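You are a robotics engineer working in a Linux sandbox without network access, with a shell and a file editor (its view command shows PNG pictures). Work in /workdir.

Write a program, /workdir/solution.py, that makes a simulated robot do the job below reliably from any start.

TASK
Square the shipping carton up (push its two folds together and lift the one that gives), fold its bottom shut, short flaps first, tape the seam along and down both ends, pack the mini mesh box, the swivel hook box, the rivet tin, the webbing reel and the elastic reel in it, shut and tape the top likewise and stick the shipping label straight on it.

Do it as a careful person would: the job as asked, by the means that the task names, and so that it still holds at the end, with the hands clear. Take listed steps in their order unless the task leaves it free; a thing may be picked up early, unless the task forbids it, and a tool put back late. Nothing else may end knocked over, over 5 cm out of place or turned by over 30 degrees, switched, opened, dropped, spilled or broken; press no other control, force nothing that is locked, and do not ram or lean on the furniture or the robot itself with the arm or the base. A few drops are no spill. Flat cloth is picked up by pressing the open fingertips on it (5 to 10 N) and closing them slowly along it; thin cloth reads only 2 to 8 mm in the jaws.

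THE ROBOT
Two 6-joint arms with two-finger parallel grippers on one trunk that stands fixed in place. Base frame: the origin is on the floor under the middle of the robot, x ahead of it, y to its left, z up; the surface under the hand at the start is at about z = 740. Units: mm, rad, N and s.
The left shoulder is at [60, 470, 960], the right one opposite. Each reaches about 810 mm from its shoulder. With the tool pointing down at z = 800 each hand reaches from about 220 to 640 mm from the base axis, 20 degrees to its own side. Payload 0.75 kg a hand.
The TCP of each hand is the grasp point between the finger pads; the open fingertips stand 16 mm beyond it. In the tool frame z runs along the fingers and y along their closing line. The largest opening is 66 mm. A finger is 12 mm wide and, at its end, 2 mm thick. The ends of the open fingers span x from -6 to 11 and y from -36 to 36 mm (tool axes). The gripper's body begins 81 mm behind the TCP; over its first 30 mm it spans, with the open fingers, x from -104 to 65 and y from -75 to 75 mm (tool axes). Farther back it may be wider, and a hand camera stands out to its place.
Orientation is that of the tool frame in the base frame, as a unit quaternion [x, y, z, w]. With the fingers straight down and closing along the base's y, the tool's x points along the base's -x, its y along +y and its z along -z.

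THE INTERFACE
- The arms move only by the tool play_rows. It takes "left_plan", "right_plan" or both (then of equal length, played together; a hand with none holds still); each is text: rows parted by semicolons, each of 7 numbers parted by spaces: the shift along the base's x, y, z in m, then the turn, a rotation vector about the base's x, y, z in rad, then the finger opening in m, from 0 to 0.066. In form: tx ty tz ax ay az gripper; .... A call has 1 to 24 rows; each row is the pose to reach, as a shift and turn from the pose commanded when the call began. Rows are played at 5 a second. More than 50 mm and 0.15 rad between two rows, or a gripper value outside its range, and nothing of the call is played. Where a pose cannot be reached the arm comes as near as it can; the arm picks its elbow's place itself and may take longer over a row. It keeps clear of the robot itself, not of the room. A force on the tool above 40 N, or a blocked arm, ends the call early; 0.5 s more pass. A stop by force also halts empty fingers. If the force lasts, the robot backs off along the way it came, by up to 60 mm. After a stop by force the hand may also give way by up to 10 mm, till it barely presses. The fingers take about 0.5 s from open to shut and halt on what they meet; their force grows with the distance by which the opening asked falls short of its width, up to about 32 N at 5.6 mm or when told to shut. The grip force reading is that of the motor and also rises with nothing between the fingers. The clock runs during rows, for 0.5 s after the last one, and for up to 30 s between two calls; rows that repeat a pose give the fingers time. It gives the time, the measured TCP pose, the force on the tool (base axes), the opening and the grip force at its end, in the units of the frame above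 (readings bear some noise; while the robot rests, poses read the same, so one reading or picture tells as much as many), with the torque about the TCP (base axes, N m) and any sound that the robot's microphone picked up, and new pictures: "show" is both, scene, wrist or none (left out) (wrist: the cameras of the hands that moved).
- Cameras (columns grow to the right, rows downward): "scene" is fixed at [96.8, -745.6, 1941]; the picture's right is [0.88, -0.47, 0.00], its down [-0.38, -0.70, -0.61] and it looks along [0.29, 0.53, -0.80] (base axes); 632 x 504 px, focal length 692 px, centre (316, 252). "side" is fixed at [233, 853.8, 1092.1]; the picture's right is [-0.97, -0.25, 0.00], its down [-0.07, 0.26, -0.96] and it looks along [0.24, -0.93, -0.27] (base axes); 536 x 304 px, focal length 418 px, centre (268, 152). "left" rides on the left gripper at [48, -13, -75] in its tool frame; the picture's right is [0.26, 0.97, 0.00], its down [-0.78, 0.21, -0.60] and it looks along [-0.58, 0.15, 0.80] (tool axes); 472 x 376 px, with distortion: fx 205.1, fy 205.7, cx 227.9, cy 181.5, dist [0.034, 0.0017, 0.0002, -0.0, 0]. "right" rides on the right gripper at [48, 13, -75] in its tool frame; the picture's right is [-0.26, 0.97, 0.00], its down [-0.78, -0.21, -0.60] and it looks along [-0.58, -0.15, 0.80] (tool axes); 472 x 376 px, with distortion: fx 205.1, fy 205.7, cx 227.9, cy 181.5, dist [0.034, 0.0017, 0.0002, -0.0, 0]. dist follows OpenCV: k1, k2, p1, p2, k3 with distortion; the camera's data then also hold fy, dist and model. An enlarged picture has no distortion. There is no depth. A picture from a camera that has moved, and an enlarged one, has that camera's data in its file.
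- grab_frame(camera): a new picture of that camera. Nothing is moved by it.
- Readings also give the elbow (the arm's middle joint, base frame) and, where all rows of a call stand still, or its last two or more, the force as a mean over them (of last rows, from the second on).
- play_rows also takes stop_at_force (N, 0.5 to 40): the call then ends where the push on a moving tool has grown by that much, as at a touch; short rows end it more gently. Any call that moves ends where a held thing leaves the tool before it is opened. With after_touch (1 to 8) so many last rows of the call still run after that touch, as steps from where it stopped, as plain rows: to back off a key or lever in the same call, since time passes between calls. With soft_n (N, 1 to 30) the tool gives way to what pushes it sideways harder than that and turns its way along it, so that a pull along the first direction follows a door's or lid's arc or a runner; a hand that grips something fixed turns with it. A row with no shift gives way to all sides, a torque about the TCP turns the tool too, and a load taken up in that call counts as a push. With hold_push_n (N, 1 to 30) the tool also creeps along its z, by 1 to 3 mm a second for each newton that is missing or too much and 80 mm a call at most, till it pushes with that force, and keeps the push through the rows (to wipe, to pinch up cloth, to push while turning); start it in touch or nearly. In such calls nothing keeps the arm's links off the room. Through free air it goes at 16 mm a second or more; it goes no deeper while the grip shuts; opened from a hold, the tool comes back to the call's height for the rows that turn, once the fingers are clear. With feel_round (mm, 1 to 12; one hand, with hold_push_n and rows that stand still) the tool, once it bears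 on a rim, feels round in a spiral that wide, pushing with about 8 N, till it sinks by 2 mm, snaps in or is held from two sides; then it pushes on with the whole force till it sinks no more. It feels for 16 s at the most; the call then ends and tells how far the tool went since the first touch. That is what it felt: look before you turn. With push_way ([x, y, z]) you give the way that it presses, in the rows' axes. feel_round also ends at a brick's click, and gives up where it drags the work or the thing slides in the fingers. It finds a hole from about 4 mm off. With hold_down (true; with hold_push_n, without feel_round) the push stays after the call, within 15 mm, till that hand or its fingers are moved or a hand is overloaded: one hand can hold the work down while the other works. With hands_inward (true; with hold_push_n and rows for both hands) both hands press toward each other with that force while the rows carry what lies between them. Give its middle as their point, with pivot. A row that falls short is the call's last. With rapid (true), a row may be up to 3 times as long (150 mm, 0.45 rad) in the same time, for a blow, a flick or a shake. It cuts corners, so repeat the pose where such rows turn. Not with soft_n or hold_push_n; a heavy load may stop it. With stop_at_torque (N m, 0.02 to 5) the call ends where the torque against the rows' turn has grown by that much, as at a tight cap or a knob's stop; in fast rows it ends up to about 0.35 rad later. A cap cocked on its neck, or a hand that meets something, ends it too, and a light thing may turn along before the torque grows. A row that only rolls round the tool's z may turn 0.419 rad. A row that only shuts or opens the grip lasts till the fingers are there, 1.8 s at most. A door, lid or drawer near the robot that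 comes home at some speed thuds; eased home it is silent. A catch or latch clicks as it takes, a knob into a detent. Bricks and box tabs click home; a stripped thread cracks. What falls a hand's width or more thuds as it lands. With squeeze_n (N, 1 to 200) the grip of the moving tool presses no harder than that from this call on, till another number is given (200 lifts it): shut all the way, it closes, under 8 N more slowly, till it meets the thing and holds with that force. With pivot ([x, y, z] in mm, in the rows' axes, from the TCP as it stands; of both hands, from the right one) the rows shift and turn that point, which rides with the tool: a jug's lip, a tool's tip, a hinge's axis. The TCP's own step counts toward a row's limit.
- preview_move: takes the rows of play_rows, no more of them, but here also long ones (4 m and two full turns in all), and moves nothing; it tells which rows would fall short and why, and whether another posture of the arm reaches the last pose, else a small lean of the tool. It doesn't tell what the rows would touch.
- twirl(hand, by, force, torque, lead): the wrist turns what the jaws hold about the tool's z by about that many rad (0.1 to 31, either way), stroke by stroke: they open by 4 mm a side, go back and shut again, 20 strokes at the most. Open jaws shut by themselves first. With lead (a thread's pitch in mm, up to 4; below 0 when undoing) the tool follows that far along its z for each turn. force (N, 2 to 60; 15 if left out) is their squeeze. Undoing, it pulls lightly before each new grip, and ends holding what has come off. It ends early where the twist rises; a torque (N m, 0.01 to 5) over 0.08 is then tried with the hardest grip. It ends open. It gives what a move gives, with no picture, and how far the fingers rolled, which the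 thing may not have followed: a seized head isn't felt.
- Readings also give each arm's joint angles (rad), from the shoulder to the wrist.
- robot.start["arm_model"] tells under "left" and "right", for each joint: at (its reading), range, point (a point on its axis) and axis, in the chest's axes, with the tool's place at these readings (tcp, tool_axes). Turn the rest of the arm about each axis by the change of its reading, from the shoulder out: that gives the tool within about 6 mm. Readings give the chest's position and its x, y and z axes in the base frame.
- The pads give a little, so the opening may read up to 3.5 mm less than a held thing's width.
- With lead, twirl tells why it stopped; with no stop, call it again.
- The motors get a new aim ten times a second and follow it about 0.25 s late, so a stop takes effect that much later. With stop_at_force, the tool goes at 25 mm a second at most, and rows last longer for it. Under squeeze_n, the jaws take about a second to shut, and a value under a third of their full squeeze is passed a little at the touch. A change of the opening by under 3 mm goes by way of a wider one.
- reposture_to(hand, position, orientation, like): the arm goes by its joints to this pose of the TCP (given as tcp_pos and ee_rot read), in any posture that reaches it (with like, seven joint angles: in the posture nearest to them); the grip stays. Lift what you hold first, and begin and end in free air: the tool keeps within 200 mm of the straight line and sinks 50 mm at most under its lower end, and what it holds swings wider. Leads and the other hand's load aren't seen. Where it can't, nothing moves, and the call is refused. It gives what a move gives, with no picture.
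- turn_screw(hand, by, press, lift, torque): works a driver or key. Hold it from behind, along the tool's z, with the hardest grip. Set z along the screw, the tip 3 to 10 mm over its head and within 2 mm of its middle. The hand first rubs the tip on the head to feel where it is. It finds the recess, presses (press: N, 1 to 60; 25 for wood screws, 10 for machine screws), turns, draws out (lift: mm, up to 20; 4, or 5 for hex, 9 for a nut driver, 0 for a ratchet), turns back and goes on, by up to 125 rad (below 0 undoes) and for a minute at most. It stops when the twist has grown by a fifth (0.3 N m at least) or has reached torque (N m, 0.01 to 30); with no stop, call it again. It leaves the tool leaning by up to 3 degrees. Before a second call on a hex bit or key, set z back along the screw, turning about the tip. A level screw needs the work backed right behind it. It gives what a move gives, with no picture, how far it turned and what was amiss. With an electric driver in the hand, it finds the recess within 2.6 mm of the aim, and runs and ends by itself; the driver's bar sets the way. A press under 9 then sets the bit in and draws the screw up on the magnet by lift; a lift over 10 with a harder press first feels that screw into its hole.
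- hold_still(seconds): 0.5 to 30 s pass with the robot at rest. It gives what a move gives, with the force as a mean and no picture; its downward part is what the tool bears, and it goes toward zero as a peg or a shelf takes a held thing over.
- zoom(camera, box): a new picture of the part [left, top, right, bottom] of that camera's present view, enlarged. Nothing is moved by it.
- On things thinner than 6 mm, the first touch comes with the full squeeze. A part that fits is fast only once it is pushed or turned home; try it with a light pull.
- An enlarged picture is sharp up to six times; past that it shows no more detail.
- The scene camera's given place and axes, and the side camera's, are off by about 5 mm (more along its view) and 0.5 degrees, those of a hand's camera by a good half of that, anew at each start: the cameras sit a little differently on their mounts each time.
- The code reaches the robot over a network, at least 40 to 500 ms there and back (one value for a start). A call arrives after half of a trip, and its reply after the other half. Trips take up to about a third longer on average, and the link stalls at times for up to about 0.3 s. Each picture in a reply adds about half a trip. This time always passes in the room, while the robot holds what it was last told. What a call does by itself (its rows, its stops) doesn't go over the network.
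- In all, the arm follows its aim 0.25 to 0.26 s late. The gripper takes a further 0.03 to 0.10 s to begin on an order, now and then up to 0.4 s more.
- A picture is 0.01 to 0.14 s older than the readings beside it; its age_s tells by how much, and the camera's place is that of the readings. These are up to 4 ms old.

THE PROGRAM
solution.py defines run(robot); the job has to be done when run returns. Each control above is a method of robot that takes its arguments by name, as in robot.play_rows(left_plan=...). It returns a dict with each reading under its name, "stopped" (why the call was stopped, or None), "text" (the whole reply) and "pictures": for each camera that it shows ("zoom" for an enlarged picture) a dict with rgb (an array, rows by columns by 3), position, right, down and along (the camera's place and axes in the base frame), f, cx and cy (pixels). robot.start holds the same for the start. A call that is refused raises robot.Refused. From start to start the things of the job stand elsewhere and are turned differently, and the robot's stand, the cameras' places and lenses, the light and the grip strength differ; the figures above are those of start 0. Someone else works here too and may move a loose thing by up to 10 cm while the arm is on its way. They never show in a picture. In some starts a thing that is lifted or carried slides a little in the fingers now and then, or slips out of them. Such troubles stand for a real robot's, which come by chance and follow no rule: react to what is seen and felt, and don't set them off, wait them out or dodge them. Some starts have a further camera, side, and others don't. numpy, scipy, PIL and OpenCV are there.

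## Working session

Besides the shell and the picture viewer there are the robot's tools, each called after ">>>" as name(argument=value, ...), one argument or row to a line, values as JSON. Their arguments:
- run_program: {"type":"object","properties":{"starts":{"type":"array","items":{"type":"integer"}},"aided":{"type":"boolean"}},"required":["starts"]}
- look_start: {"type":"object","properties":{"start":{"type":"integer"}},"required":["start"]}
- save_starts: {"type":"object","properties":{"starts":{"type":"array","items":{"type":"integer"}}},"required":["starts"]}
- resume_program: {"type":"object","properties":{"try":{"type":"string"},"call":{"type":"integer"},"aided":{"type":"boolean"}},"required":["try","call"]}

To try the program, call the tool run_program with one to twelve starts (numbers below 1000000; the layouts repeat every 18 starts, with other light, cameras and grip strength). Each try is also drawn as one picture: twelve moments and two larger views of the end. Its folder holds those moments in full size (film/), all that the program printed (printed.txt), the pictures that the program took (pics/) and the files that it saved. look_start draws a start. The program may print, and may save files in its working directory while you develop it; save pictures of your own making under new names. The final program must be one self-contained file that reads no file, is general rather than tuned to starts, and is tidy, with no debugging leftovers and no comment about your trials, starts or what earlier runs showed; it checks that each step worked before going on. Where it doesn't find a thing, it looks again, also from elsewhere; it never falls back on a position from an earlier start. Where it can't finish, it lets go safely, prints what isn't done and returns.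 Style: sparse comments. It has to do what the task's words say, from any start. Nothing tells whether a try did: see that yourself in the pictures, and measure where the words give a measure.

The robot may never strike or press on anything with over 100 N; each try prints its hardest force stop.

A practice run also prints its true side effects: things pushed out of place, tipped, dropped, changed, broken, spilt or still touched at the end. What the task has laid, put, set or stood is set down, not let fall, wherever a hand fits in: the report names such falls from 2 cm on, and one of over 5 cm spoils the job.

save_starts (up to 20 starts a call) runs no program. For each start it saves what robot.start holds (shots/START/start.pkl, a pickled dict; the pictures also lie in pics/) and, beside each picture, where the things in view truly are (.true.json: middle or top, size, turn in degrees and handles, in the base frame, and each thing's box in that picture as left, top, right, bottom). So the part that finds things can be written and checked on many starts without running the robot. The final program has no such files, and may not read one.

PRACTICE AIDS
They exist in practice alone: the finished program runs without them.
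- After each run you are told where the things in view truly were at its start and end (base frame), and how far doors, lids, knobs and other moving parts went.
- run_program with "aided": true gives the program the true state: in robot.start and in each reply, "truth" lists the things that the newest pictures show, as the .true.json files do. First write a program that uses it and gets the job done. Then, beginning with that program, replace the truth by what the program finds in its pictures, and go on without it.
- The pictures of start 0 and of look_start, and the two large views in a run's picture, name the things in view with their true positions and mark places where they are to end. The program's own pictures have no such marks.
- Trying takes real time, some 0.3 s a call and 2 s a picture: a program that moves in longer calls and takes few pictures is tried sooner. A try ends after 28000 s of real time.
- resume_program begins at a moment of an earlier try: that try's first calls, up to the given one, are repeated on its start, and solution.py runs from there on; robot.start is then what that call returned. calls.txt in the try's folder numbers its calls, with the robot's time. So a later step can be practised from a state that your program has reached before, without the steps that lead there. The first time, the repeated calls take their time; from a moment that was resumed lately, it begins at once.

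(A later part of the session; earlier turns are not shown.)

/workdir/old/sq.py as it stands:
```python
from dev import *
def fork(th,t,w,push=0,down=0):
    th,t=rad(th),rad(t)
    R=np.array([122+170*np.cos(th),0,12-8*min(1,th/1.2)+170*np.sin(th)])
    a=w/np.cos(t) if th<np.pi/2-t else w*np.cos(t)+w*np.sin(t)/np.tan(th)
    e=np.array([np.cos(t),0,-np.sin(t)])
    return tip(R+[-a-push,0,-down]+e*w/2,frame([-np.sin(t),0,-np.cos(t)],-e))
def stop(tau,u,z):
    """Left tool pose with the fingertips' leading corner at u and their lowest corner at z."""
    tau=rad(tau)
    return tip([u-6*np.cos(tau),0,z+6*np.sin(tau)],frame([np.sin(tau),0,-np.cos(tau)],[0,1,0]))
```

```bash
cd /workdir; cat src/a_geom.py src/b_motion.py
```

```text
"""Squares a flat carton, tapes its bottom, packs it, tapes its top and labels it."""
import itertools

import cv2
import numpy as np
from scipy.optimize import least_squares
from scipy.spatial import cKDTree
from scipy.spatial.transform import Rotation

TABLE = 740.
X, Y, Z = np.eye(3)
TIP = np.array([3., 0, 16])
rad, deg = np.radians, np.degrees
norm, inv = np.linalg.norm, np.linalg.inv


class Failed(Exception):
    pass


# ---------------------------------------------------------------- geometry

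def unit(v):
    return np.asarray(v, float) / norm(v)


def rot(v):
    return Rotation.from_rotvec(v).as_matrix()


def rotvec(R):
    return Rotation.from_matrix(R[:3, :3]).as_rotvec()


def Ry(a):
    c, s = np.cos(a), np.sin(a)
    return np.array([[c, 0, s], [0, 1, 0], [-s, 0, c]])


def Rz(a):
    c, s = np.cos(a), np.sin(a)
    return np.array([[c, -s, 0], [s, c, 0], [0, 0, 1]])


def wrap(a, period=2 * np.pi):
    return (a + period / 2) % period - period / 2


def pose(p=(0, 0, 0), R=np.eye(3)):
    T = np.eye(4)
    T[:3, :3], T[:3, 3] = R, p
    return T


def flat(x, y, yaw, z=TABLE):
    return pose([x, y, z], Rz(yaw))


def heading(T):
    return np.arctan2(T[1, 0], T[0, 0])


def apply(T, P):
    return np.asarray(P, float) @ T[:3, :3].T + T[:3, 3]


def frame(z, y):
    z = unit(z)
    x = unit(np.cross(y, z))
    return np.column_stack([x, np.cross(z, x), z])


def lean(tilt, azimuth):
    """The downward direction, tilted toward an azimuth (degrees)."""
    return Rz(rad(azimuth)) @ Ry(-rad(tilt)) @ -Z


def camera_pose(picture):
    return pose(picture['position'], np.column_stack([picture[k] for k in ('right', 'down', 'along')]))


def tips(p, R):
    """Tool pose with the point between the fingertips at p."""
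    return pose(np.asarray(p, float) - R @ TIP, R)


def shift(T, d):
    return pose(T[:3, 3] + d, T[:3, :3])


def up(T, z):
    return shift(T, Z * z)


def back(T, d):
    return shift(T, -d * T[:3, 2])


def apart(A, B):
    return norm(B[:3, 3] - A[:3, 3]), norm(rotvec(B[:3, :3] @ A[:3, :3].T))


def blend(A, B, t):
    return pose(A[:3, 3] + t * (B[:3, 3] - A[:3, 3]), rot(t * rotvec(B[:3, :3] @ A[:3, :3].T)) @ A[:3, :3])


def lattice(low, high, gap=30):
    axes = [np.linspace(a, b, 2 + int((b - a) / gap)) for a, b in zip(low, high)]
    return np.stack(np.meshgrid(*axes), -1).reshape(-1, 3)


# ---------------------------------------------------------------- kinematics

SIDE, OTHER = {'left': 1, 'right': -1}, {'left': 'right', 'right': 'left'}
LIMITS = np.array([[-3.05, 3.05], [-1.815, 1.22], [0.035, 3.107], [-3.05, 3.05], [-1.83, 2.2], [-3.05, 3.05]])
UPPER, FORE, HAND, CRANK = 305.9, 300., 200., 0.1974


def shoulder(h):
    return np.array([60, 470 * SIDE[h], 960.])


def links(h, q):
    """Elbow, wrist and tool pose at the joint angles q."""
    s = -SIDE[h]
    A = Rz(s * q[0])
    elbow = shoulder(h) + A @ Ry(q[1] + CRANK)[:, 2] * UPPER
    B = A @ Ry(q[1] + q[2])
    wrist = elbow + B[:, 2] * FORE
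    R = B @ Rz(s * q[3]) @ Ry(q[4]) @ Rz(s * q[5])
    return elbow, wrist, pose(wrist + R[:, 2] * HAND, R)


def fk(h, q):
    return links(h, q)[2]


def ik(h, T, near=(0, 0, 0, 0, 1, 0)):
    s = -SIDE[h]
    d = T[:3, 3] - T[:3, 2] * HAND - shoulder(h)
    n = norm(d)
    if not 60 < n < UPPER + FORE - 1:
        return None
    turn, lean = np.arctan2(d[1], d[0]), np.arctan2(np.hypot(d[0], d[1]), d[2])
    a = lean - np.arccos((UPPER ** 2 + n * n - FORE ** 2) / (2 * UPPER * n))
    f = lean + np.arccos((FORE ** 2 + n * n - UPPER ** 2) / (2 * FORE * n))
    M = (Rz(turn) @ Ry(f)).T @ T[:3, :3]
    both = [np.array([s * turn, a - CRANK, f - a + CRANK, s * np.arctan2(k * M[1, 2], k * M[0, 2]),
                      k * np.arccos(np.clip(M[2, 2], -1, 1)), s * np.arctan2(k * M[2, 1], -k * M[2, 0])]) for k in (1, -1)]
    return min(both, key=lambda q: np.abs(q - near)[3:5].sum())


def stretch(h, T):
    return norm(back(T, HAND)[:3, 3] - shoulder(h))


def ease(h, q):
    """How far a posture is from the joint limits, full stretch and a straight wrist (rad)."""
    if q is None:
        return -1.
    return min((q - LIMITS[:, 0]).min(), (LIMITS[:, 1] - q).min(), q[2] - CRANK - .2, abs(q[4]) - .15)


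def trace(h, q, poses):
    """The last posture and the least ease on the straight way through these poses."""
    worst, last = 9., fk(h, q)
    for T in poses:
        d, a = apart(last, T)
        n = int(max(d / 30, a / .12)) + 1
        for i in range(n):
            nxt = ik(h, blend(last, T, (i + 1) / n), q)
            if nxt is None or np.abs(nxt - q).max() > 1:
                return q, -1.
            q, worst = nxt, min(worst, ease(h, nxt))
        last = T
    return q, worst


def postures(h, poses):
    """Both wrist postures to begin this path in, each with the least ease along the path."""
    q = ik(h, poses[0])
    if q is None:
        return []
    return [(p, trace(h, p, poses)[1]) for p in (q, np.r_[q[:3], wrap(q[3] + np.pi), -q[4], wrap(q[5] + np.pi)])]


def comfort(h, poses):
    return max([e for q, e in postures(h, poses)], default=-1.)


def jacobian(h, q):
    """Shift (mm) and turn of the TCP for each joint's turn."""
    T = fk(h, q)
    moved = [fk(h, q + 1e-5 * e) for e in np.eye(6)]
    return np.array([np.r_[M[:3, 3] - T[:3, 3], rotvec(M @ inv(T))] for M in moved]).T / 1e-5


# ---------------------------------------------------------------- motion

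FINGER = np.array([(x, y, 16 - d) for d, *xs, t in ((0, -2, 8, 3), (25, -10, 14, 12), (50, -19, 21, 22), (70, -26, 27, 26))
                   for x in xs for y in (d / 14, t)], float)
PALM_PARTS = [lattice([-20, -76, -97], [20, 76, -71]), lattice([-35, -25, -200], [35, 25, -110]),
              lattice([-110, -26, -139], [-60, 26, -99]), lattice([46, -23, -87], [66, 23, -67])]
PALM = np.vstack(PALM_PARTS)
ROOM = dict(table=(pose([600, 0, 0]), [900, 1500, TABLE]), platform=(pose([-330, 0, 0]), [500, 900, 833]),
            leaflet=(pose([900, 0, 0]), [230, 300, 860]), leaflet_top=(pose([950, 0, 0]), [220, 300, 1020]))


def friction(h, q):
    """How far each joint trails its command (rad)."""
    reach = norm((links(h, q)[1] - shoulder(h))[:2])
    return np.array([2.2, 1 + .029 * reach, 7, 3.5, 3.2, 2.4]) / 1000


def gravity(h, q):
    """How far each joint's load by the arm's weight is from a usual one (N m)."""
    elbow, wrist, T = links(h, q)
    out, hand = Rz(-SIDE[h] * q[0]) @ X, apply(T, [-12, 0, -110])
    swing = np.cross(hand - wrist, -9 * Z)
    fore = (9 * hand + 3.5 * wrist - 12.5 * elbow) @ out
    pitch = T[:3, :3] @ Rz(SIDE[h] * q[5]) @ Y
    return np.array([0, fore + 21 * (elbow - shoulder(h)) @ out - 7000, fore - 3500,
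                     -SIDE[h] * swing @ unit(wrist - elbow), swing @ pitch, 0]) / 1000


def give(h, q, force, at):
    """How far each joint yields while this point of the tool frame exerts the force (rad)."""
    if not np.any(force):
        return np.zeros(6)
    wrench = np.r_[force, np.cross(fk(h, q)[:3, :3] @ at, force)]
    return jacobian(h, q).T @ wrench / np.array([70, 250, 220, 55, 60, 10]) / 1000


def raised(h, q, z):
    """The posture with the tool this much higher, and drawn in where it would not reach."""
    T = up(fk(h, q), z)
    arm = back(T, HAND)[:3, 3] - shoulder(h)
    p = ik(h, shift(T, -unit(arm * [1, 1, 0]) * 1.2 * max(norm(arm) - 565, 0)), q)
    return p if ease(h, p) > 0 and np.abs(p - q).max() < 1.2 else None


def joined(stops):
    """Postures in small steps through these; the wrist passes its straight position only with the forearm unrolled."""
    way = [stops[0]]
    for q in stops[1:]:
        p, legs = way[-1], [q]
        if p[4] * q[4] < 0:
            legs = [p + t * (q - p) for t in (.4, .6)] + legs
            for leg, side in zip(legs, (p, q)):
                leg[3:] = 0, .35 * np.sign(side[4]), np.clip(leg[3] + leg[5], -3, 3)
            legs[1][5] = legs[0][5]
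        for leg in legs:
            d = leg - way[-1]
            way += list(np.linspace(way[-1], leg, 2 + int(max(np.abs(d).max() / .13, np.abs(d[:3]).max() / .06)))[1:])
    return np.array([q for q in way if abs(q[4]) > .03 or q is way[0] or q is way[-1]])


class Arms:
    """Moves the hands by absolute poses and makes up for the joints' friction."""

    def __init__(self, robot):
        self.robot, self.last = robot, robot.start
        self.mount = {h: inv(fk(h, self.reading(h))) @ camera_pose(robot.start['pictures'][h]) for h in SIDE}
        self.grip = {h: min(66., self.width(h)) for h in SIDE}
        self.load, self.held = {}, {}
        self.obstacles = dict(ROOM)
        for h in SIDE:
            self.carry(h)
        self.rest()

    def carry(self, h, weight=0., middle=(0, 0, 0), nose=(0, 0, 16), shape=np.zeros((0, 3))):
        """Notes what the hand holds: its weight, its middle, the point that it presses with and its shape (tool frame)."""
        self.load[h], self.held[h] = (weight, middle, nose), shape

    def sag(self, h, q, force=0):
        weight, middle, nose = self.load[h]
        return give(h, q, weight * Z, middle) + give(h, q, force, nose)

    def rest(self):
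        self.cmd = {h: fk(h, self.reading(h)) for h in SIDE}
        self.goal = {h: self.tcp(h) for h in SIDE}
        self.drag = {h: np.zeros(6) for h in SIDE}
        self.force = {h: np.zeros(3) for h in SIDE}

    def error(self, h, q):
        """How far the joints truly stand from their readings."""
        return np.zeros(6)

    def reading(self, h):
        return np.delete(self.last[h + '_joint angles'], 2)

    def q(self, h):
        return self.reading(h) + self.error(h, self.reading(h))

    def tcp(self, h):
        return fk(h, self.q(h))

    def width(self, h):
        return self.last[h + '_grip_width']

    def lag(self, h):
        return self.tcp(h)[:3, 3] - self.goal[h][:3, 3]

    def play(self, rows, grips, **options):
        fine, last = [], self.cmd
        for row in rows:
            n = 1 + int(max(max(d / 48, a / .145) for d, a in (apart(last[h], T) for h, T in row.items())))
            fine += [{h: blend(last[h], T, (i + 1) / n) for h, T in row.items()} for i in range(n)]
            last = row
        for part in np.array_split(fine, (len(fine) + 23) // 24):
            plans = {h + '_plan': ';'.join(' '.join('%.5f' % v for v in np.r_[
                (row[h][:3, 3] - self.cmd[h][:3, 3]) / 1000, rotvec(row[h] @ inv(self.cmd[h])), grips[h] / 1000])
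                for row in part) for h in grips}
            self.last = self.robot.play_rows(**plans, **options)
            self.grip.update(grips)
            if self.last['stopped']:
                self.rest()
                return False
            self.cmd = {**self.cmd, **part[-1]}
        return True

    def move(self, left=None, right=None, gl=None, gr=None, fl=None, fr=None, step=40., turn=.13, hold=0, press=(),
             **options):
        """Goes through the poses given for each hand, with opening gl, gr and exerting the force fl, fr.
        The hands named in press are meant to end short of their poses."""
        paths, grips, forces = {}, {}, {}
        for h, T, g, f in (('left', left, gl, fl), ('right', right, gr, fr)):
            if T is not None or g is not None or f is not None:
                paths[h] = T if isinstance(T, list) else [self.goal[h] if T is None else T]
                grips[h] = self.grip[h] if g is None else g
                forces[h] = f if isinstance(f, list) else [self.force[h] if f is None else f * np.ones(3)]
        before = {h: self.reading(h) for h in paths}
        last = {h: (self.goal[h], self.force[h]) for h in paths}
        q = {h: ik(h, self.goal[h], before[h]) for h in paths}
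        q = {h: before[h] if q[h] is None else q[h] for h in paths}
        drag, rows = dict(self.drag), []
        for k in range(max(map(len, [*paths.values(), *forces.values()]))):
            nxt = {h: (paths[h][min(k, len(paths[h]) - 1)], forces[h][min(k, len(forces[h]) - 1)]) for h in paths}
            n = 1 + int(max(max(*np.divide(apart(last[h][0], nxt[h][0]), [step, turn]), norm(nxt[h][1] - last[h][1]) / 3)
                            for h in paths) - 1e-3)
            for t in np.arange(1, n + 1) / n:
                row = {}
                for h in paths:
                    new = ik(h, blend(last[h][0], nxt[h][0], t), q[h])
                    if new is None or np.abs(new - q[h]).max() > 2 or (new < LIMITS[:, 0]).any() or (new > LIMITS[:, 1]).any():
                        raise Failed('the %s hand cannot reach %s' % (h, nxt[h][0][:3, 3].round()))
                    drag[h] = np.clip(drag[h] + (new - q[h]) / .002, -1, 1)
                    load = self.sag(h, new, last[h][1] + t * (nxt[h][1] - last[h][1]))
                    q[h], row[h] = new, fk(h, new - self.error(h, new) + drag[h] * friction(h, new) + load)
                rows.append(row)
            last = nxt
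        if not self.play(rows + rows[-1:] * hold, grips, **options):
            return False
        self.drag = drag
        for h in paths:
            self.goal[h], self.force[h] = last[h]
            if h not in press and ('hold_push_n' in options or not self.force[h].any()):
                self.anchor(h, before[h])
        return True

    def anchor(self, h, before):
        """Takes the commanded pose anew from the readings, as relative moves drift."""
        q = self.reading(h)
        band, sag, aim = friction(h, q), self.sag(h, q, self.force[h]), ik(h, self.cmd[h], q)
        drag = self.drag[h] if aim is None else np.clip((aim - sag - q) / band, -1, 1)
        slid = (np.abs(self.drag[h]) == 1) & (np.abs(q - before) > .004)
        self.drag[h] = np.where(slid, self.drag[h], drag)
        self.cmd[h], self.goal[h] = fk(h, q + self.drag[h] * band + sag), self.tcp(h)

    def settle(self, left=None, right=None, tol=1.8, tries=3, **options):
        for _ in range(tries):
            off = {h: T for h, T in (('left', left), ('right', right))
                   if T is not None and np.any(np.array(apart(T, self.tcp(h))) > [tol, .02])}
            if not off or not self.move(**off, **options):
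                break

    def body(self, h, q):
        """Points on the hand, what it holds and the forearm."""
        elbow, wrist, T = links(h, q)
        fingers = np.vstack([(FINGER + Y * self.grip[h] / 2) * [1, s, 1] for s in (1, -1)])
        arm = np.linspace(elbow, wrist, 8)[:, None] + 28 * np.vstack([np.eye(3), -np.eye(3)])
        return np.vstack([apply(T, np.vstack([PALM, fingers, self.held[h]])), *arm])

    def room(self, h, q, other):
        P = self.body(h, q)
        gaps = [other.query(P, distance_upper_bound=60)[0].min() - 12]
        for T, half in self.obstacles.values():
            gaps.append((np.abs((P - T[:3, 3]) @ T[:3, :3]) - half).max(1).min())
        return min(gaps)

    def route(self, h, ends):
        """The shortest way to one of these postures that keeps clear of everything."""
        q0, other = self.q(h), cKDTree(self.body(OTHER[h], self.q(OTHER[h])))
        ways = []
        for q1 in ends:
            lifts = [[[]] + [[p] for p in (raised(h, q, z) for z in (50, 110, 190)) if p is not None] for q in (q0, q1)]
            vias = [[]] + [[np.r_[arm, (q0[3:] + q1[3:]) / 2]] for arm in ([.2, 0, 1.5], [.7, 0, 1.4], [.2, -.5, 2.1])]
            ways += [joined([q0, *a, *via, *b, q1]) for a in lifts[0] for b in lifts[1] for via in vias]
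        best, most = None, -np.inf
        for way in sorted(ways, key=lambda w: np.abs(np.diff(w, axis=0) * [3, 3, 3, 1, 1, .5]).sum()):
            rooms = [min(self.room(h, q, other), 25) for q in way[[0, -1]]]
            least = 0.
            for i in np.argsort(np.arange(len(way)) % 4, kind='stable'):
                need = min(25, rooms[0] + 6 * max(i - 1, 0), rooms[1] + 6 * max(len(way) - 2 - i, 0))
                least = min(least, self.room(h, way[i], other) - need)
                if least <= most:
                    break
            if least > most:
                best, most = way, least
            if most > -3:
                break
        if most < -20:
            raise Failed('the %s hand finds no free way' % h)
        return best

    def swing(self, h, T, then=()):
        """Goes through free air to a pose, in a posture from which the poses in then can be followed."""
        options = postures(h, [T, *then])
        best = max([e for q, e in options], default=-1)
        if best < 0:
            raise Failed('the %s hand cannot reach %s' % (h, T[:3, 3].round()))
        for _ in range(3):
            way = self.route(h, [q for q, e in options if e >= min(best, .1)])
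            if self.move(**{h: [fk(h, q) for q in way[1:]]}, step=48, turn=.14) and np.abs(self.q(h) - way[-1]).max() < .3:
                return
        raise Failed('the %s hand is held up on its way' % h)

    def viewpoint(self, h, target, azimuth, elevation, distance, twist=0):
        """A free pose from which the hand's camera looks at the target about as asked (degrees)."""
        aim = self.mount[h][:3, :3] @ unit([0, -.3, 1])
        level = inv(frame(aim, Y))
        radial = deg(np.arctan2(*(target - shoulder(h))[1::-1]))
        other = cKDTree(self.body(OTHER[h], self.q(OTHER[h])))
        changes = itertools.product((0, .25, .5, .75, 1), (0, -10, 10, -20, 20, -30), (1, 1.15, .87, 1.3), (1, .5, 0))
        for k, e, d, t in sorted(changes, key=lambda c: 60 * c[0] + abs(c[1]) + 80 * abs(c[2] - 1) + 30 * (1 - c[3])):
            a = azimuth + k * wrap(radial - azimuth, 360)
            ray = lean(90 - elevation - e, a)
            R = rot(ray * rad(twist * t)) @ frame(ray, Rz(rad(a)) @ Y) @ level
            T = pose(target - ray * distance * d - R @ self.mount[h][:3, 3], R)
            for q, room in postures(h, [T]):
                if room > .15 and abs(q[3]) < 2 and stretch(h, T) < 570 and self.room(h, q, other) > 25:
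                    return T
        raise Failed('the %s hand finds no place to look from' % h)
```

```bash
cd /workdir; cat src/c_shapes.py src/d_sight.py
```

```text
# ---------------------------------------------------------------- what the things look like

COLOURS = dict(white=((.1, 9), (-.1, .12), (-.1, .15)), blue=((-9, 9), (-9, -.1), (-9, -.2)),
               orange=((-9, 9), (.25, 9), (.05, 9)), dark=((-9, -.5), (-.2, .15), (-.2, .15)),
               grey=((-1, .2), (-.15, .06), (-.15, .06)), card=((-.5, .5), (.18, .45), (.25, .6)))
FAINT = 99


def cut(a, b, n):
    p = a + np.arange(n + 1)[:, None] / n * (b - a)
    return np.stack([p[:-1], p[1:]], 1)


def line(*points, gap=15):
    """The way through these points, cut into short edges."""
    return np.vstack([cut(a, b, 1 + int(norm(b - a) / gap)) for a, b in itertools.pairwise(np.array(points, float))])


def oblong(length, width, z, gap=15, trim=2):
    x, y = length / 2, width / 2
    return np.vstack([line([trim - x, s * y, z], [x - trim, s * y, z], gap=gap) for s in (1, -1)] +
                     [line([s * x, trim - y, z], [s * x, y - trim, z], gap=gap) for s in (1, -1)])


def circle(r, z, x=0, y=0, n=16):
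    a = np.linspace(0, 2 * np.pi, n + 1)
    return line(*np.c_[x + r * 1.013 * np.cos(a), y + r * 1.013 * np.sin(a), z + 0 * a], gap=99)


class Shape:
    """Edges, panels that hide them, spots of a known colour, and how far the edges may be off (mm)."""

    def __init__(self, edges, spots={}, panels=(), slack=.6):
        self.edges, self.panels = np.vstack(edges), panels
        self.slack = np.concatenate([s + np.zeros(len(e)) for e, s in zip(edges, slack if isinstance(slack, list) else
                                                                          itertools.repeat(slack))])
        self.spots = {colour: np.reshape(P, (-1, 3)) for colour, P in spots.items()}

    def moved(self, T):
        return Shape([apply(T, self.edges)], {colour: apply(T, P) for colour, P in self.spots.items()},
                     [(apply(T, p), T[:3, :3] @ a, T[:3, :3] @ b) for p, a, b in self.panels], self.slack)


def steady(shape):
    return lambda: shape


def merged(shapes):
    spots = {}
    for shape in shapes:
        for colour, P in shape.spots.items():
            spots.setdefault(colour, []).extend(P)
    return Shape([shape.edges for shape in shapes], spots)


def carton(shear, left, near, right, far, below):
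    """The carton on end, from the middle between its upper short creases. The flaps' angles count inward."""
    side = np.array([np.sin(shear), np.cos(shear), 0])
    corners = [a * 120 * X + b * 85 * side for a, b in ((-1, 1), (-1, -1), (1, -1), (1, 1), (-1, 1))]
    edges, slack, panels = [], [], []
    for i, upper in enumerate((left, near, right, far)):
        along = unit(corners[i + 1] - corners[i])
        out, half = np.cross(along, Z), 46 + 4 * (i % 2)
        a, b = corners[i] + 2 * out - 46 * Z, corners[i + 1] + 2 * out - 46 * Z
        panels.append((a - half * Z, b - a, 2 * half * Z))
        edges.append(cut(a + out - 3 * along - 44 * Z, a + out - 3 * along + 44 * Z, 4))
        slack.append(2)
        for s, angle in ((1, upper), (-1, below)):
            p, q = a + s * half * Z + 2 * along, b + s * half * Z - 2 * along
            flap = 85 * (s * np.cos(angle) * Z - np.sin(angle) * out)
            panels.append((p, q - p, flap))
            edges += [cut(p + flap, q + flap, 8), cut(p, p + flap, 3), cut(q, q + flap, 3), cut(p, q, 8)]
            slack += [2, 2, 2, 2 if abs(angle) > .4 else FAINT]
    return Shape(edges, panels=panels, slack=slack)


def tube(angle):
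    """The carton lying on a long wall, from that wall's middle."""
    return carton(np.pi / 2 - angle, 0, 0, 0, 0, 0).moved(
        pose([85 * np.cos(angle), -46, 4 + 85 * np.sin(angle)], rot(X * np.pi / 2)))


def flat_carton():
    edges = [line([-121, -128, 7], [-121, 128, 7], gap=25), line([291, -130, 12], [291, 130, 12], gap=25)]
    for s in (1, -1):
        edges += [line([-115, s * 132, 8], [42, s * 132, 14], gap=25), line([55, s * 136, 14], [285, s * 136, 14], gap=25)]
        edges += [line([u, s * 52, 14], [u, s * 128, 14], gap=20) for u in (46, 50.5)]
    return Shape(edges, dict(card=lattice([-105, -120, 12], [275, 120, 12], 100)[::2]), slack=1.5)


KIT = {'mini mesh box': (0, 90), 'swivel hook box': (-45, 5), 'rivet tin': (57, 5), 'webbing reel': (-50, -82),
       'elastic reel': (50, -82)}
SHAPES = {
    'flat carton': steady(flat_carton()), 'tube': tube, 'carton': carton,
    'mini mesh box': steady(Shape([oblong(150, 52, 36)], dict(blue=oblong(140, 44, 36, 40).mean(1)))),
    'swivel hook box': steady(Shape([oblong(75, 48, 26)], dict(white=oblong(63, 38, 26, 25).mean(1)))),
    'rivet tin': steady(Shape([circle(26, 24)], dict(orange=circle(16, 24, n=6)[:, 0]))),
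    'webbing reel': steady(Shape([circle(28, 30)], dict(white=circle(21, 30, n=8)[:, 0]))),
    'elastic reel': steady(Shape([circle(26, 42)], dict(white=circle(19, 42, n=8)[:, 0]))),
    'tray': steady(Shape([oblong(220, 270, 12, 30, 15)], dict(grey=oblong(200, 250, 4, 80).mean(1)), slack=2)),
    'fingers': steady(Shape([line(*np.multiply(ends, [1, s, 1]), gap=6) for s in (1, -1) for ends in (
        ([-.4, 33.2, 16], [7.4, 33.2, 16]), ([-2, 33.3, 14], [-11.3, 35.6, -16]), ([8.9, 36.4, 14], [15.5, 47.3, -16]))], slack=.1)),
    'label': steady(Shape([oblong(114, 76, 0)], dict(white=oblong(106, 68, 0, 30).mean(1)), slack=1)),
    'gun': steady(Shape([circle(53.8, 25, -106.8, 58.5, 20), circle(37, 25, -106.8, 58.5), circle(12.3, 25, n=8),
                         line([-285, 24, 16], [-175, 24, 16], gap=25), line([-285, 43, 16], [-175, 43, 16], gap=25)],
                        dict(blue=[[-107, 35, 25], [-107, 82, 25], [-200, 33, 17], [-240, 33, 17], [-280, 33, 17]],
                             orange=circle(46, 25, -106.8, 58.5, 8)[:, 0], dark=[0, 0, 25]), slack=[.6, .6, 1, 3, 3])),
}
SHAPES['kit'] = steady(merged([SHAPES['tray']()] + [SHAPES[n]().moved(pose([*p, 4])) for n, p in KIT.items()]))


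# ---------------------------------------------------------------- sight

def sample(image, uv):
    points = uv.reshape(-1, 2).astype(np.float32)
    padded = np.pad(points, ((0, 512 - len(points) % 512), (0, 0))).reshape(-1, 512, 2)
    return cv2.remap(image, padded, None, cv2.INTER_LINEAR).reshape(-1, *image.shape[2:])[:len(points)].reshape(
        *uv.shape[:-1], *image.shape[2:])


def blur(image, sigma):
    return cv2.GaussianBlur(image, (0, 0), sigma)


def nudge(v):
    return pose(v[:3], rot(v[3:6]))


class View:
    """A picture with its edges and colours, and the part of it that the arms leave free."""

    def __init__(self, camera, picture, q=None):
        self.camera, self.q, self.pose, self.rgb = camera, q, camera_pose(picture), picture['rgb']
        self.f = np.array([picture['f'], picture.get('fy', picture['f'])])
        self.centre = np.array([picture['cx'], picture['cy']]) - .5
        self.bend = picture.get('dist', [0, 0])[:2]
        self.free = np.ones(self.rgb.shape[:2], np.uint8)
        mixed = blur(self.rgb.astype(np.float32), .7) @ np.float32([[.3, 1, 0], [.5, -1, 1], [.2, 0, -1]])
        light = np.percentile(mixed[..., 0], 75)
        self.tones = np.dstack([np.log((mixed[..., 0] + 4) / light), mixed[..., 1:] / (mixed[..., :1] + 10)])
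        scale = np.float32([1, 2, 2]) / (blur(mixed[..., 0], 12)[..., None] + .5 * light)
        self.gx, self.gy = [cv2.Sobel(mixed, -1, *d, scale=1 / 8) * scale for d in ((1, 0), (0, 1))]
        self.maps = {}

    def project(self, C, P):
        d = (P - C[:3, 3]) @ C[:3, :3]
        x = d[..., :2] / np.maximum(d[..., 2:], 1)
        r = np.minimum((x * x).sum(-1, keepdims=True), 4)
        return np.clip(x * (1 + r * (self.bend[0] + r * self.bend[1])) * self.f + self.centre, -5e3, 5e3)

    def cover(self, C, P, pad):
        P = P[(P - C[:3, 3]) @ C[:3, 2] > 5]
        if len(P):
            hull = cv2.convexHull(self.project(C, P).astype(np.int32))
            width = 2 * pad * self.f[0] / max(np.median((P - C[:3, 3]) @ C[:3, 2]), 30)
            cv2.fillConvexPoly(self.free, hull, 0)
            cv2.polylines(self.free, [hull], True, 0, int(min(width, 200)) + 3)

    def look_up(self, maps, uv, layer=0):
        high = np.array(self.free.shape[::-1]) - 1
        u, v = np.moveaxis(np.clip(uv + .5, 0, high).astype(np.int32), -1, 0)
        return maps[layer, v, u]

    def masked(self, image):
        return np.pad((image * self.free)[1:-1, 1:-1], 1)

    def edge_maps(self, reach):
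        """For eight directions, how much each pixel speaks for an edge within this many pixels."""
        if not self.maps.get(0):
            across = [norm(self.gx * np.float32(np.cos(a)) + self.gy * np.float32(np.sin(a)), axis=2)
                      for a in np.arange(8) * np.pi / 8]
            pure = [np.maximum(across[i] - .8 * across[i - 4], 0) for i in range(8)]
            self.maps[0] = [s * s / (s * s + .03 ** 2) * self.free for s in pure]
        if reach not in self.maps:
            disc = cv2.getStructuringElement(cv2.MORPH_ELLIPSE, (2 * reach - 1,) * 2)
            near = [blur(cv2.dilate(s, disc), .4 + .4 * reach) for s in self.maps[0]]
            self.maps[reach] = np.array([self.masked(s - .2 - .5 * blur(s, 12)) for s in near])
        return self.maps[reach]

    def colour_map(self, colour):
        if colour not in self.maps:
            low, high = np.float32(COLOURS[colour]).T
            miss = np.maximum(np.maximum(low - self.tones, self.tones - high), 0) / np.float32([.15, .05, .05])
            self.maps[colour] = self.masked(blur(np.exp(-.5 * (miss * miss).sum(2)), 1) - .5)[None]
        return self.maps[colour]

    def visible(self, C, shape):
        """Which of the shape's edges none of its own panels hides."""
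        rays = shape.edges.mean(1) - C[:3, 3]
        clear = (rays @ C[:3, 2] > 30) & (shape.slack < FAINT)
        for corner, a, b in shape.panels:
            u, v, w = (rays @ inv(np.array([a, b, np.cross(a, b)]))).T
            u0, v0, w0 = (C[:3, 3] - corner) @ inv(np.array([a, b, np.cross(a, b)]))
            t = -w0 / np.where(w == 0, 1e-12, w)
            inside = np.maximum(np.abs(u0 + t * u - .5), np.abs(v0 + t * v - .5)) < .5
            clear &= ~(inside & (t > 0) & ((1 - t) * norm(rays, axis=1) > 8))
        return clear

    def measure(self, C, edges, reach):
        """For each edge, the nearest line in the picture within reach (pixels): its normal, a point and its strength."""
        ends = self.project(C, edges)
        along = ends[:, 1] - ends[:, 0]
        length = norm(along, axis=1) + 1e-6
        normal = along[:, ::-1] * [-1, 1] / length[:, None]
        offsets = np.arange(-reach - 2, reach + 2.01, .5)
        uv = (ends[:, 0, None, None] + np.linspace(.1, .9, 7)[:, None, None] * along[:, None, None]
              + offsets[:, None] * normal[:, None, None])
        n = normal[:, None, None, None].astype(np.float32)
        profile = norm((sample(self.gx, uv) * n[..., 0] + sample(self.gy, uv) * n[..., 1]).mean(1), axis=2)
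        peak = np.pad((profile[:, 1:-1] >= profile[:, 2:]) & (profile[:, 1:-1] >= profile[:, :-2]), ((0, 0), (1, 1)))
        worth = peak * profile / (profile + .08) * np.exp(-.5 * (offsets / reach) ** 2)
        best = worth.argmax(1)
        strength = (profile * peak)[np.arange(len(best)), best]
        mass = np.maximum(profile - .65 * strength[:, None], 0) * (np.abs(offsets - offsets[best, None]) < 1.6) + 1e-9
        points = ends.mean(1) + (mass @ offsets / mass.sum(1))[:, None] * normal
        free = self.look_up(self.masked(1)[None], ends).all(1) & (length > 1.5)
        return normal, points, strength, free


class Belief:
    """A Gaussian over named blocks of numbers."""

    def __init__(self):
        self.x, self.P, self.at = np.zeros(0), np.zeros((0, 0)), {}

    def __getitem__(self, name):
        return self.x[self.at[name]]

    def put(self, name, mean, spread):
        if name not in self.at:
            self.at[name] = len(self.x) + np.arange(len(spread))
            self.x, self.P = np.pad(self.x, (0, len(spread))), np.pad(self.P, (0, len(spread)))
        i = self.at[name]
        self.x[i], self.P[i], self.P[:, i] = mean, 0, 0
        self.P[i, i] = np.square(spread) + 1e-8


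class Eyes(Arms):
    """Finds things by their edges, and with them the errors of the joints' readings and of the cameras' mounts."""

    def __init__(self, robot):
        self.belief, self.base = Belief(), {}
        self.fixed = [c for c in ('scene', 'side') if c in robot.start['pictures']]
        for h in SIDE:
            self.belief.put(h + ' joints', 0, rad([.7, .7, .8, 1.8, 1.8, 1.8, 0, .12, .15, .5, .5, 0]))
            self.belief.put(h, 0, [2, 2, 3.5, *rad([.2] * 3)])
        for camera in self.fixed:
            self.belief.put(camera, 0, [4, 4, 7, *rad([.4] * 3)])
        super().__init__(robot)

    def error(self, h, q):
        offset, softness = self.belief[h + ' joints'].reshape(2, 6)
        return offset + softness * gravity(h, q)

    def expect(self, name, T, spread, extra=()):
        """Begins a thing anew, about this pose; spread: its shifts, its turns and its further numbers."""
        self.base[name] = T
        self.belief.put(name, np.r_[np.zeros(6), extra], np.r_[spread[:3], rad(spread[3:])])

    def place(self, name, v=None):
        v = self.belief[name] if v is None else v
        return pose(self.base[name][:3, 3] + v[:3], rot(v[3:6]) @ self.base[name][:3, :3])

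    def shape(self, name, v=None):
        v = self.belief[name] if v is None else v
        return SHAPES[name](*v[6:]).moved(self.place(name, v))

    def eye(self, view, jitter=np.zeros(6)):
        C = view.pose @ nudge(self.belief[view.camera] + jitter)
        if view.q is None:
            return C
        return fk(view.camera, view.q + self.error(view.camera, view.q)) @ inv(fk(view.camera, view.q)) @ C

    def view(self, camera, picture=None):
        if picture is None:
            picture = self.robot.grab_frame(camera=camera)['pictures'][camera]
        view = View(camera, picture, self.reading(camera) if camera in SIDE else None)
        C = self.eye(view)
        for h in SIDE:
            elbow, wrist, T = links(h, self.q(h))
            for s in (1, -1):
                view.cover(C, apply(T, (FINGER + Y * self.width(h) / 2) * [1, s, 1]), 3 if h == camera else 8)
            if h != camera:
                for part in PALM_PARTS:
                    view.cover(C, apply(T, part), 10)
                for a, b in itertools.pairwise([shoulder(h) - 100 * Z, shoulder(h), elbow, wrist]):
                    view.cover(C, np.linspace(a, b, 9), 50)
        return view

    def rate(self, name, views, v, moves, step):
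        """How well the thing fits the views after each of these moves on the table (x, y, turn)."""
        shape, middle = self.shape(name, v), self.place(name, v)[:3, 3]
        turns = Rotation.from_rotvec(moves[:, 2:] * Z).as_matrix().astype(np.float32)
        total = np.zeros(len(moves))
        for view in views:
            C = self.eye(view)
            edges, count = shape.edges[view.visible(C, shape)][::1 + (step > 8)], len(shape.edges) / (1 + (step > 8))
            reach = int(np.clip(.6 * step * view.f[0] / norm(middle - C[:3, 3]) + .5, 1, 8))
            for i in np.array_split(np.arange(len(moves)), len(moves) // 4000 + 1):
                def seen(P):
                    return view.project(C, (P - middle) @ turns[i].transpose(0, 2, 1) + middle + moves[i, None] * [1, 1, 0])
                a, b = seen(edges[:, 0]), seen(edges[:, 1])
                layer = np.round(np.arctan2(b[..., 0] - a[..., 0], a[..., 1] - b[..., 1]) * 8 / np.pi).astype(int) % 8
                total[i] += view.look_up(view.edge_maps(reach), (a + b) / 2, layer).sum(1) / count
                for colour, P in shape.spots.items():
                    total[i] += view.look_up(view.colour_map(colour), seen(P)).mean(1) / len(shape.spots)
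        return total

    def search(self, name, views, span, turn):
        """The thing's numbers where it fits best, within span (mm) and turn (degrees) of where it is expected."""
        v = self.belief[name]
        radius = norm(self.shape(name).edges[..., :2] - self.place(name)[:2, 3], axis=2).mean()
        step = np.clip((span * span * max(rad(turn) * radius, 20)) ** (1 / 3) / 14, 3, 14)
        ranges = np.array([span, span, rad(turn)])
        cell = np.array([1, 1, 1 / radius]) * (ranges > 0)
        moves = np.array(list(itertools.product(*[np.linspace(-r, r, 1 + 2 * int(r / (step * c + 1e-9) + .7))
                                                  for r, c in zip(ranges, cell)])))
        while True:
            moves = moves[np.argsort(-self.rate(name, views, v, moves, step))[:int(12 * step)]]
            if step < 2.5:
                break
            step /= 2
            moves = np.unique((moves[:, None] + lattice([-1] * 3, [1] * 3, 2) * cell * step).reshape(-1, 3).round(4), axis=0)
        return np.r_[v[:2] + moves[0, :2], v[2], rotvec(Rz(moves[0, 2]) @ rot(v[3:6])), v[6:]]

    def slopes(self, blocks, function):
        """The indices of these blocks' numbers and the function's slope along each."""
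        index, x, now = np.concatenate([self.belief.at[b] for b in blocks]), self.belief.x, function()
        index, slopes = index[self.belief.P[index, index] > 2e-8], []
        for i in index:
            x[i] += 1e-5
            slopes.append((function() - now) / 1e-5)
            x[i] -= 1e-5
        return index, np.array(slopes).reshape(-1, *now.shape)

    def fit(self, names, views, starts={}, reaches=(5, 3.5, 2.5, 1.5, 1.5)):
        """Corrects the belief by the things' edges; gives for each thing the share of them that was found."""
        belief = self.belief
        prior, firm = belief.x.copy(), inv(belief.P)
        for reach in reaches:
            shapes = {name: self.shape(name) for name in names}
            bends = {name: self.slopes([name], lambda: self.shape(name).edges.mean(1)) for name in names}
            rows = []
            for k, view in enumerate(views):
                C = self.eye(view, belief[k])
                index, sways = self.slopes([k, view.camera] + [view.camera + ' joints'] * (view.q is not None),
                                           lambda: self.eye(view, belief[k]) @ inv(C))
                for name, shape in shapes.items():
                    guess = self.shape(name, starts[view, name]) if (view, name) in starts else shape
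                    normal, points, strength, use = view.measure(C, guess.edges, reach)
                    use &= view.visible(C, guess)
                    P = shape.edges.mean(1)
                    at = view.project(C, P)
                    slope = np.stack([((view.project(C, P + e) - at) * normal).sum(1) for e in np.eye(3)], 1)
                    J = np.zeros((len(P), len(prior)))
                    J[:, index] = -np.einsum('kij,nj,ni->nk', sways[:, :3], np.c_[P, np.ones(len(P))], slope)
                    J[:, bends[name][0]] = np.einsum('kni,ni->nk', bends[name][1], slope)
                    noise = np.hypot(.5, shape.slack * norm(slope, axis=1))
                    table = np.c_[((points - at) * normal).sum(1), noise, strength, np.full(len(P), names.index(name)), J]
                    rows.append(table[use])
            rows, starts = np.vstack(rows), {}
            (miss, noise, strength, owner), J = rows[:, :4].T, rows[:, 4:]
            trust = weight = strength ** 2 / (strength ** 2 + .025 ** 2) / (2 * noise) ** 2
            for _ in range(5):
                H = firm + J.T @ (J * weight[:, None])
                change = np.linalg.solve(H, J.T @ (weight * miss) + firm @ (prior - belief.x))
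                left = np.abs(miss - J @ change)
                weight = trust / (1 + (left / np.maximum(noise, reach / 3)) ** 2)
            belief.x += change
        belief.P = inv(H)
        good = (left < 1.5 * noise) & (strength > .015)
        return {name: good[owner == i].sum() / ((owner == i).sum() + 2) for i, name in enumerate(names)}

    def attempt(self, names, views, least=.5, **options):
        """A fit that counts only where enough of the edges were found."""
        self.loosen(views)
        before = self.belief.x.copy(), self.belief.P.copy()
        shares = self.fit(names, views, **options)
        change = self.belief.x - before[0]
        if np.median(list(shares.values())) >= least and change @ np.linalg.solve(before[1], change) < 70:
            return shares
        self.belief.x, self.belief.P = before

    def loosen(self, views):
        for k, view in enumerate(views):
            self.belief.put(k, 0, np.array([.7, .7, .7, *rad([.15] * 3)]) * (view.q is not None))

    def sight_fingers(self, h, picture):
        """Takes the camera's seat on the hand from where the open fingers show."""
        view = View(h, picture)
        view.pose = self.mount[h]
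        self.expect('fingers', np.eye(4), [0] * 6)
        return self.attempt(['fingers'], [view], .78, starts={(view, 'fingers'): self.search('fingers', [view], 9, 0)},
                            reaches=(8, 6, 4, 3, 2, 1.5, 1.5))

    def locate(self, name, views, span, turn, least=.5):
        """Searches the thing in each view by itself and fits it."""
        return self.attempt([name], views, least, starts={(v, name): self.search(name, [v], span, turn) for v in views})

    def locate_kit(self, view, span, turn):
        names = ['tray', *KIT]
        self.expect('kit', self.place('tray'), [0] * 6)
        move = self.place('kit', self.search('kit', [view], span, turn)) @ inv(self.place('kit'))
        starts = {(view, n): self.numbers(n, move @ self.place(n)) for n in names}
        return self.attempt(names, [view], starts=starts)

    def numbers(self, name, T):
        return np.r_[(T - self.base[name])[:3, 3], rotvec(T @ inv(self.base[name])), self.belief[name][6:]]
```

```bash
cd /workdir; cat sq.py fl.py
```

```text
from dev import *
both=('left','right')
def corner(s,t,u,z):
    """s=+1 pushes toward +u (left hand); the inner corner of the tip is at u,z"""
    t=rad(t);R=frame([s*np.sin(t),0,-np.cos(t)],[0,s,0])
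    return tips(np.array([u,0,z])+6*R[:,0],R)
def square(b,C,C1,tl=20,tr=18,h=10,P=16):
    u=C[:3,0]
    l0,r0=C@corner(1,tl,-130,12*np.sin(rad(tl))),C@corner(-1,tr,300,12*np.sin(rad(tr)))
    b.move(left=[up(l0,60),up(l0,18)],right=[up(r0,60),up(r0,18)],gl=0,gr=0);b.settle(left=up(l0,18),right=up(r0,18))
    b.move(left=up(l0,-7),right=up(r0,-6),step=6,press=both)
    dr,dl=b.lag('right')[2]-6,b.lag('left')[2]-7;log('table',dl,dr)
    L=lambda C,t,z=0:up(C@corner(1,t,-130,12*np.sin(rad(t))+z),dl);R=lambda C,t,u,z:up(C@corner(-1,t,u,z),dr)
    b.move(left=L(C,tl),right=R(C,tr,300,h),fl=-4*Z,step=6);b.settle(right=R(C,tr,300,h),tol=.8)
    b.move(right=R(C,tr,274,h),step=6,press=both)
    b.move(right=R(C,tr,280,h),fl=P*u-6*Z,fr=-P*u)
    b.move(right=R(C,tr,276,h+35),fr=-P*.7*u,fl=P*.7*u-6*Z,step=6);b.snap('lift')
    top=lambda th:np.array([110+170*np.cos(rad(th)),4+168*np.sin(rad(th))])
    def at(C,th,tl,z=0,down=4):
        p=top(th);d=C[:3,:3]@unit([p[0]+130,0,p[1]-4])
        return dict(left=L(C,tl,z),right=R(C,18+th*.2,*p),fl=8.5*(d if z else C[:3,0])-down*Z,fr=-8.5*d)
    def go(*rows,**k): b.move(**{n:[r[n] for r in rows] for n in rows[0]},**k);b.st()
    go(at(C,30,24),at(C,45,28),step=12);b.snap(45)
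    go(at(C,45,28,3,0),*[at(blend(C,C1,t),45,28,3,0) for t in (.33,.67,1)],at(C1,45,30),step=15);b.snap('shift')
    go(at(C1,60,38),at(C1,75,45),at(C1,88,48),step=12);b.snap(88)
    F=lambda g,f:C1[:3,:3]@(f*np.array([-np.sin(rad(g)),0,-np.cos(rad(g))]))
    b.move(right=R(C1,30,*top(92)),fr=F(25,13),fl=0,left=L(C1,48,3),press=both);b.st();b.snap('over')
    b.move(left=[shift(L(C1,48,20),-60*C1[:3,0]),shift(L(C1,20,150),-170*C1[:3,0])]);b.st();b.snap('alone')
    for th,g,f in ((105,20,10),(125,10,7),(146,0,6)):
        b.move(right=R(C1,20,*top(th)),fr=F(g,f),step=12);b.st(['right']);b.snap(th)
    b.robot.hold_still(seconds=10);b.snap('held')
    b.move(right=[R(C1,20,*top(th)) for th in (130,115,100)]+[R(C1,20,130,210)],fr=[F(10,4),F(15,3),F(15,1),np.zeros(3)],step=15);b.snap('rel')
def grip(T,s,t,p=(0,0,0),out=0):
    """hand s on an end wall; T: x along u, closing line along y; tilt t about the closing line"""
    R=frame([s*np.cos(rad(t)),0,-np.sin(rad(t))],[0,s,0])
    return T@tips(np.array([-s*(122+out),0,0])+p,R)
def pinch(K,h,z,t,flip,out=0):
    """K carton frame (x long, z to top); closing line along K.z or K.y"""
    pass
def hands(M,t,out=0):
    """M: x along u, y = closing line, origin pinch centre. t: tilt"""
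    o={}
    for h,s in SIDE.items():
        R=frame([s*np.cos(rad(t)),0,-np.sin(rad(t))],[0,s,0])
        o[h]=M@tips([-s*(120+6*abs(np.sin(rad(t)))+out),0,0],R)
    return o
def rollx(a): return pose(R=rot(X*rad(a)))
def duo(b,rows,f,**k):
    return b.move(left=[hands(*r)['left'] for r in rows],right=[hands(*r)['right'] for r in rows],fl=[f*r[0][:3,0] for r in rows],fr=[-f*r[0][:3,0] for r in rows],**k)
def stand(b,C,C1):
    M0=C@pose([0,0,132])@rollx(-90)
    b.move(right=shift(up(b.tcp('right'),30),60*C[:3,0]))
    for h,T in hands(up(M0,90),0,60).items(): b.swing(h,T)
    duo(b,[(M0,0,25)],0,gl=52,gr=52);b.settle(**hands(M0,0,25));b.st()
    duo(b,[(M0,0,0)],0,step=10,press=both);duo(b,[(M0,0,0)],5);b.st();b.snap('pinched')
    M1=C1@pose([0,45,136]);rows=[]
    for a in range(0,91,15):
        M=blend(C,M1,a/90);M[2,3]=TABLE+np.sin(rad(a))*136+np.cos(rad(a))*132+15
        rows.append((M@rollx(-90-a),-30*a/90))
    duo(b,rows,5,step=20);b.st();b.snap('up')
    M1=M1@rollx(180)
    duo(b,[(up(M1,-3),-30)],5,step=6);b.st();b.snap('down')
    duo(b,[(up(M1,-3),-30)],0,press=both);duo(b,[(up(M1,-3),-30,25)],0,step=15);b.snap('rel')
    return M1
def down(t,s,d):
    """tool down, leaning t toward direction d (unit), closing line s"""
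    return frame(np.sin(rad(t))*np.asarray(d)-np.cos(rad(t))*Z,s)
def kframe(b):
    c=b.T['carton'];a=rad(c['yaw']);l,r=[np.array(b.T[n]['centre']) for n in('left wall','right wall')]
    return flat(*((l+r)/2)[:2],a,924)
def short(b,K,h,end=135):
    """K: origin at crease level centre, x along length toward right hand"""
    s=SIDE[h];rows=[]
    for a,r in ((-15,74),(0,74),(20,68),(45,56),(70,42),(90,33),(115,30),(end,30)):
        t=np.interp(a,[0,90,140],[35,20,5]);A=rad(a);n=np.array([-s*np.cos(A),0,np.sin(A)])
        rows.append(K@corner(s,t,*(np.array([-s*116+s*r*np.sin(A),0,r*np.cos(A)])+n*4+(s*X*11*np.clip((a-45)/45,0,1)))[[0,2]]))
    b.swing(h,up(rows[0],50));b.move(**{h:rows[:4],'g'+h[0]:0},step=15);b.snap(h);b.move(**{h:rows[4:]},step=15,press=both);b.st([h]);b.snap(h)
    b.robot.hold_still(seconds=5)
    b.move(**{h:[rows[-2],rows[-3],up(rows[-3],110)]},step=20);b.snap('rel')
def long(b,K,h,v,end=88):
    """v=+1 far flap"""
    s=SIDE[h];rows=[]
    for a,r in ((-15,76),(0,76),(20,72),(45,64),(70,58),(end,55)):
        A=rad(a);p=np.array([-s*40,v*(85-r*np.sin(A)),4+r*np.cos(A)])+4*np.array([0,v*np.cos(A),np.sin(A)])
        rows.append(K@tips(p+Z*3,frame([s*.6,-v*.1,-.8],[0,s,0])))
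    b.swing(h,up(rows[0],50));b.move(**{h:rows,'g'+h[0]:0},step=15,press=both);b.st([h]);b.snap(h)
    b.robot.hold_still(seconds=5)
    b.move(**{h:[rows[-2],rows[-3],up(rows[-3],50)]},step=20);b.snap('rel')
def park(b,h): b.swing(h,pose([330,280*SIDE[h],1050],frame(-Z,Y)))
from sq import *
def touch(p,n,d,y):
    R=frame(d,y);n=unit(n)
    return tips(np.asarray(p,float)+n*(6*abs(R[:,0]@n)+2*abs(R[:,1]@n)),R)
def lean(t,az): return np.array([np.sin(rad(t))*np.cos(rad(az)),np.sin(rad(t))*np.sin(rad(az)),-np.cos(rad(t))])
def orbit(b,K,K1):
    def at(K,out,z,t):
        K=up(K,z-24)
        return dict(left=K@touch([-120-out,0,0],-X,lean(60,0),Y),right=K@touch([120+out,0,0],X,lean(60,180-30*t),Y))
    for h in both: b.swing(h,at(K,60,130,0)[h],[at(K,0,0,0)[h],at(K1,0,0,1)[h]])
    b.move(**at(K,25,0,0),gl=52,gr=0);b.move(**at(K,0,0,0),step=10,press=both);b.move(fl=4*K[:3,0],fr=-4*K[:3,0])
    Ks=[(blend(K,K1,t),t) for t in (0,.25,.5,.75,1)]
    rows=[at(k,0,10,t) for k,t in Ks]+[at(K1,0,0,1)]
    F=[4*k[:3,0] for k,t in Ks]
    b.move(left=[r['left'] for r in rows],right=[r['right'] for r in rows],fl=F,fr=[-f for f in F],step=20);b.st()
    b.move(fl=0,fr=0,press=both);b.move(**at(K1,25,0,1),step=12);b.snap('orbit')
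def poke(K,h,x,z,lam=8,beta=20,y=32):
    s=SIDE[h];R=rot(X*rad(beta))@frame(lean(lam,90-90*s),-X)
    return K@tips([-s*(122-x),y,z],R)
def shorts(b,K,deep=dict(left=(30,-50),right=(40,-36))):
    pts=[(-30,72),(-6,72),(18,68),(38,52),(42,24),(38,0)]
    P={h:[poke(K,h,x,z,y=y) for (x,z),y in zip(pts+[deep[h]],(10,10,10,15,28,32,32))] for h in both}
    for h in both: b.swing(h,up(P[h][0],30),P[h])
    b.move(**{h:P[h][0] for h in both},gl=0,gr=0);b.settle(**{h:P[h][0] for h in both})
    b.move(**P,step=10,press=both);b.st();b.snap('short');b.robot.hold_still(seconds=10)
    b.move(**{h:[poke(K,h,42,0),poke(K,h,42,30)] for h in both},step=6);b.snap('rest')
    b.move(**{h:[poke(K,h,42,60),poke(K,h,0,110)] for h in both},step=30);b.snap('rest')
def onflap(K,h,a,r,u=-20,w=54):
    s=SIDE[h];A=rad(a);n=np.array([0,s*np.cos(A),np.sin(A)]);p=np.array([u,s*(87-r*np.sin(A)),4+r*np.cos(A)])+2*n
    return K@(touch(p-Y*w/2,n,lean(33,0),Y) if h=='left' else touch(p,n,lean(42,100),X))
def longs(b,K):
    L=lambda *p:[onflap(K,'left',*x) for x in p];R=lambda *p:[onflap(K,'right',*x) for x in p];y=K[:3,1]
    wall=lambda o,z,u=-20:shift(R((0,z,u))[0],-o*y)
    b.move(**{h:[back(b.goal[h],20),up(back(b.goal[h],50),140)] for h in both})
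    l0=shift(L((0,36))[0],14*y)
    b.swing('right',wall(18,110),R((0,72),(90,40)));b.swing('left',up(l0,90),L((0,36),(90,58)))
    b.move(left=l0,right=wall(18,70),gl=54,gr=0);b.settle(left=l0,right=wall(18,70))
    b.move(left=L((0,36)),right=wall(0,70),step=8,press=both)
    b.move(right=R((20,70)),fl=-8*y,step=8,press=both)
    b.move(right=R((40,70),(55,70)),fl=-3*y,step=8,press=both);b.st();b.snap('near45')
    b.move(right=R((40,70),(15,70))+[wall(15,60),wall(15,-12),wall(0,-12)],fl=0,step=15,press=both)
    b.move(left=[shift(L((0,36))[0],8*y),shift(L((0,64))[0],8*y),L((0,64))[0]],step=12,press=both)
    b.move(left=L((20,64)),fl=-7*y,step=8,press=both)
    b.move(left=L((40,64),(50,64)),fl=-4*y,step=8,press=both);b.st();b.snap('far40')
    b.move(left=L((40,64),(25,64)),fl=0,step=15,press=both)
    b.move(right=[wall(15,-12),wall(15,50,30),wall(0,62,30)],step=15,press=both)
    b.move(right=R(*[(a,62,30) for a in (25,45,65,90)]),step=10,press=both);b.move(fr=-5*Z);b.st();b.snap('near')
    b.move(left=L((40,64),(55,64),(72,64),(90,62)),step=10,press=both);b.move(fl=-7*Z);b.st();b.snap('far')
    b.move(right=back(b.goal['right'],100),fr=0);b.snap('hold');b.st();b.zoomat('scene',K[:3,3],200)
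```

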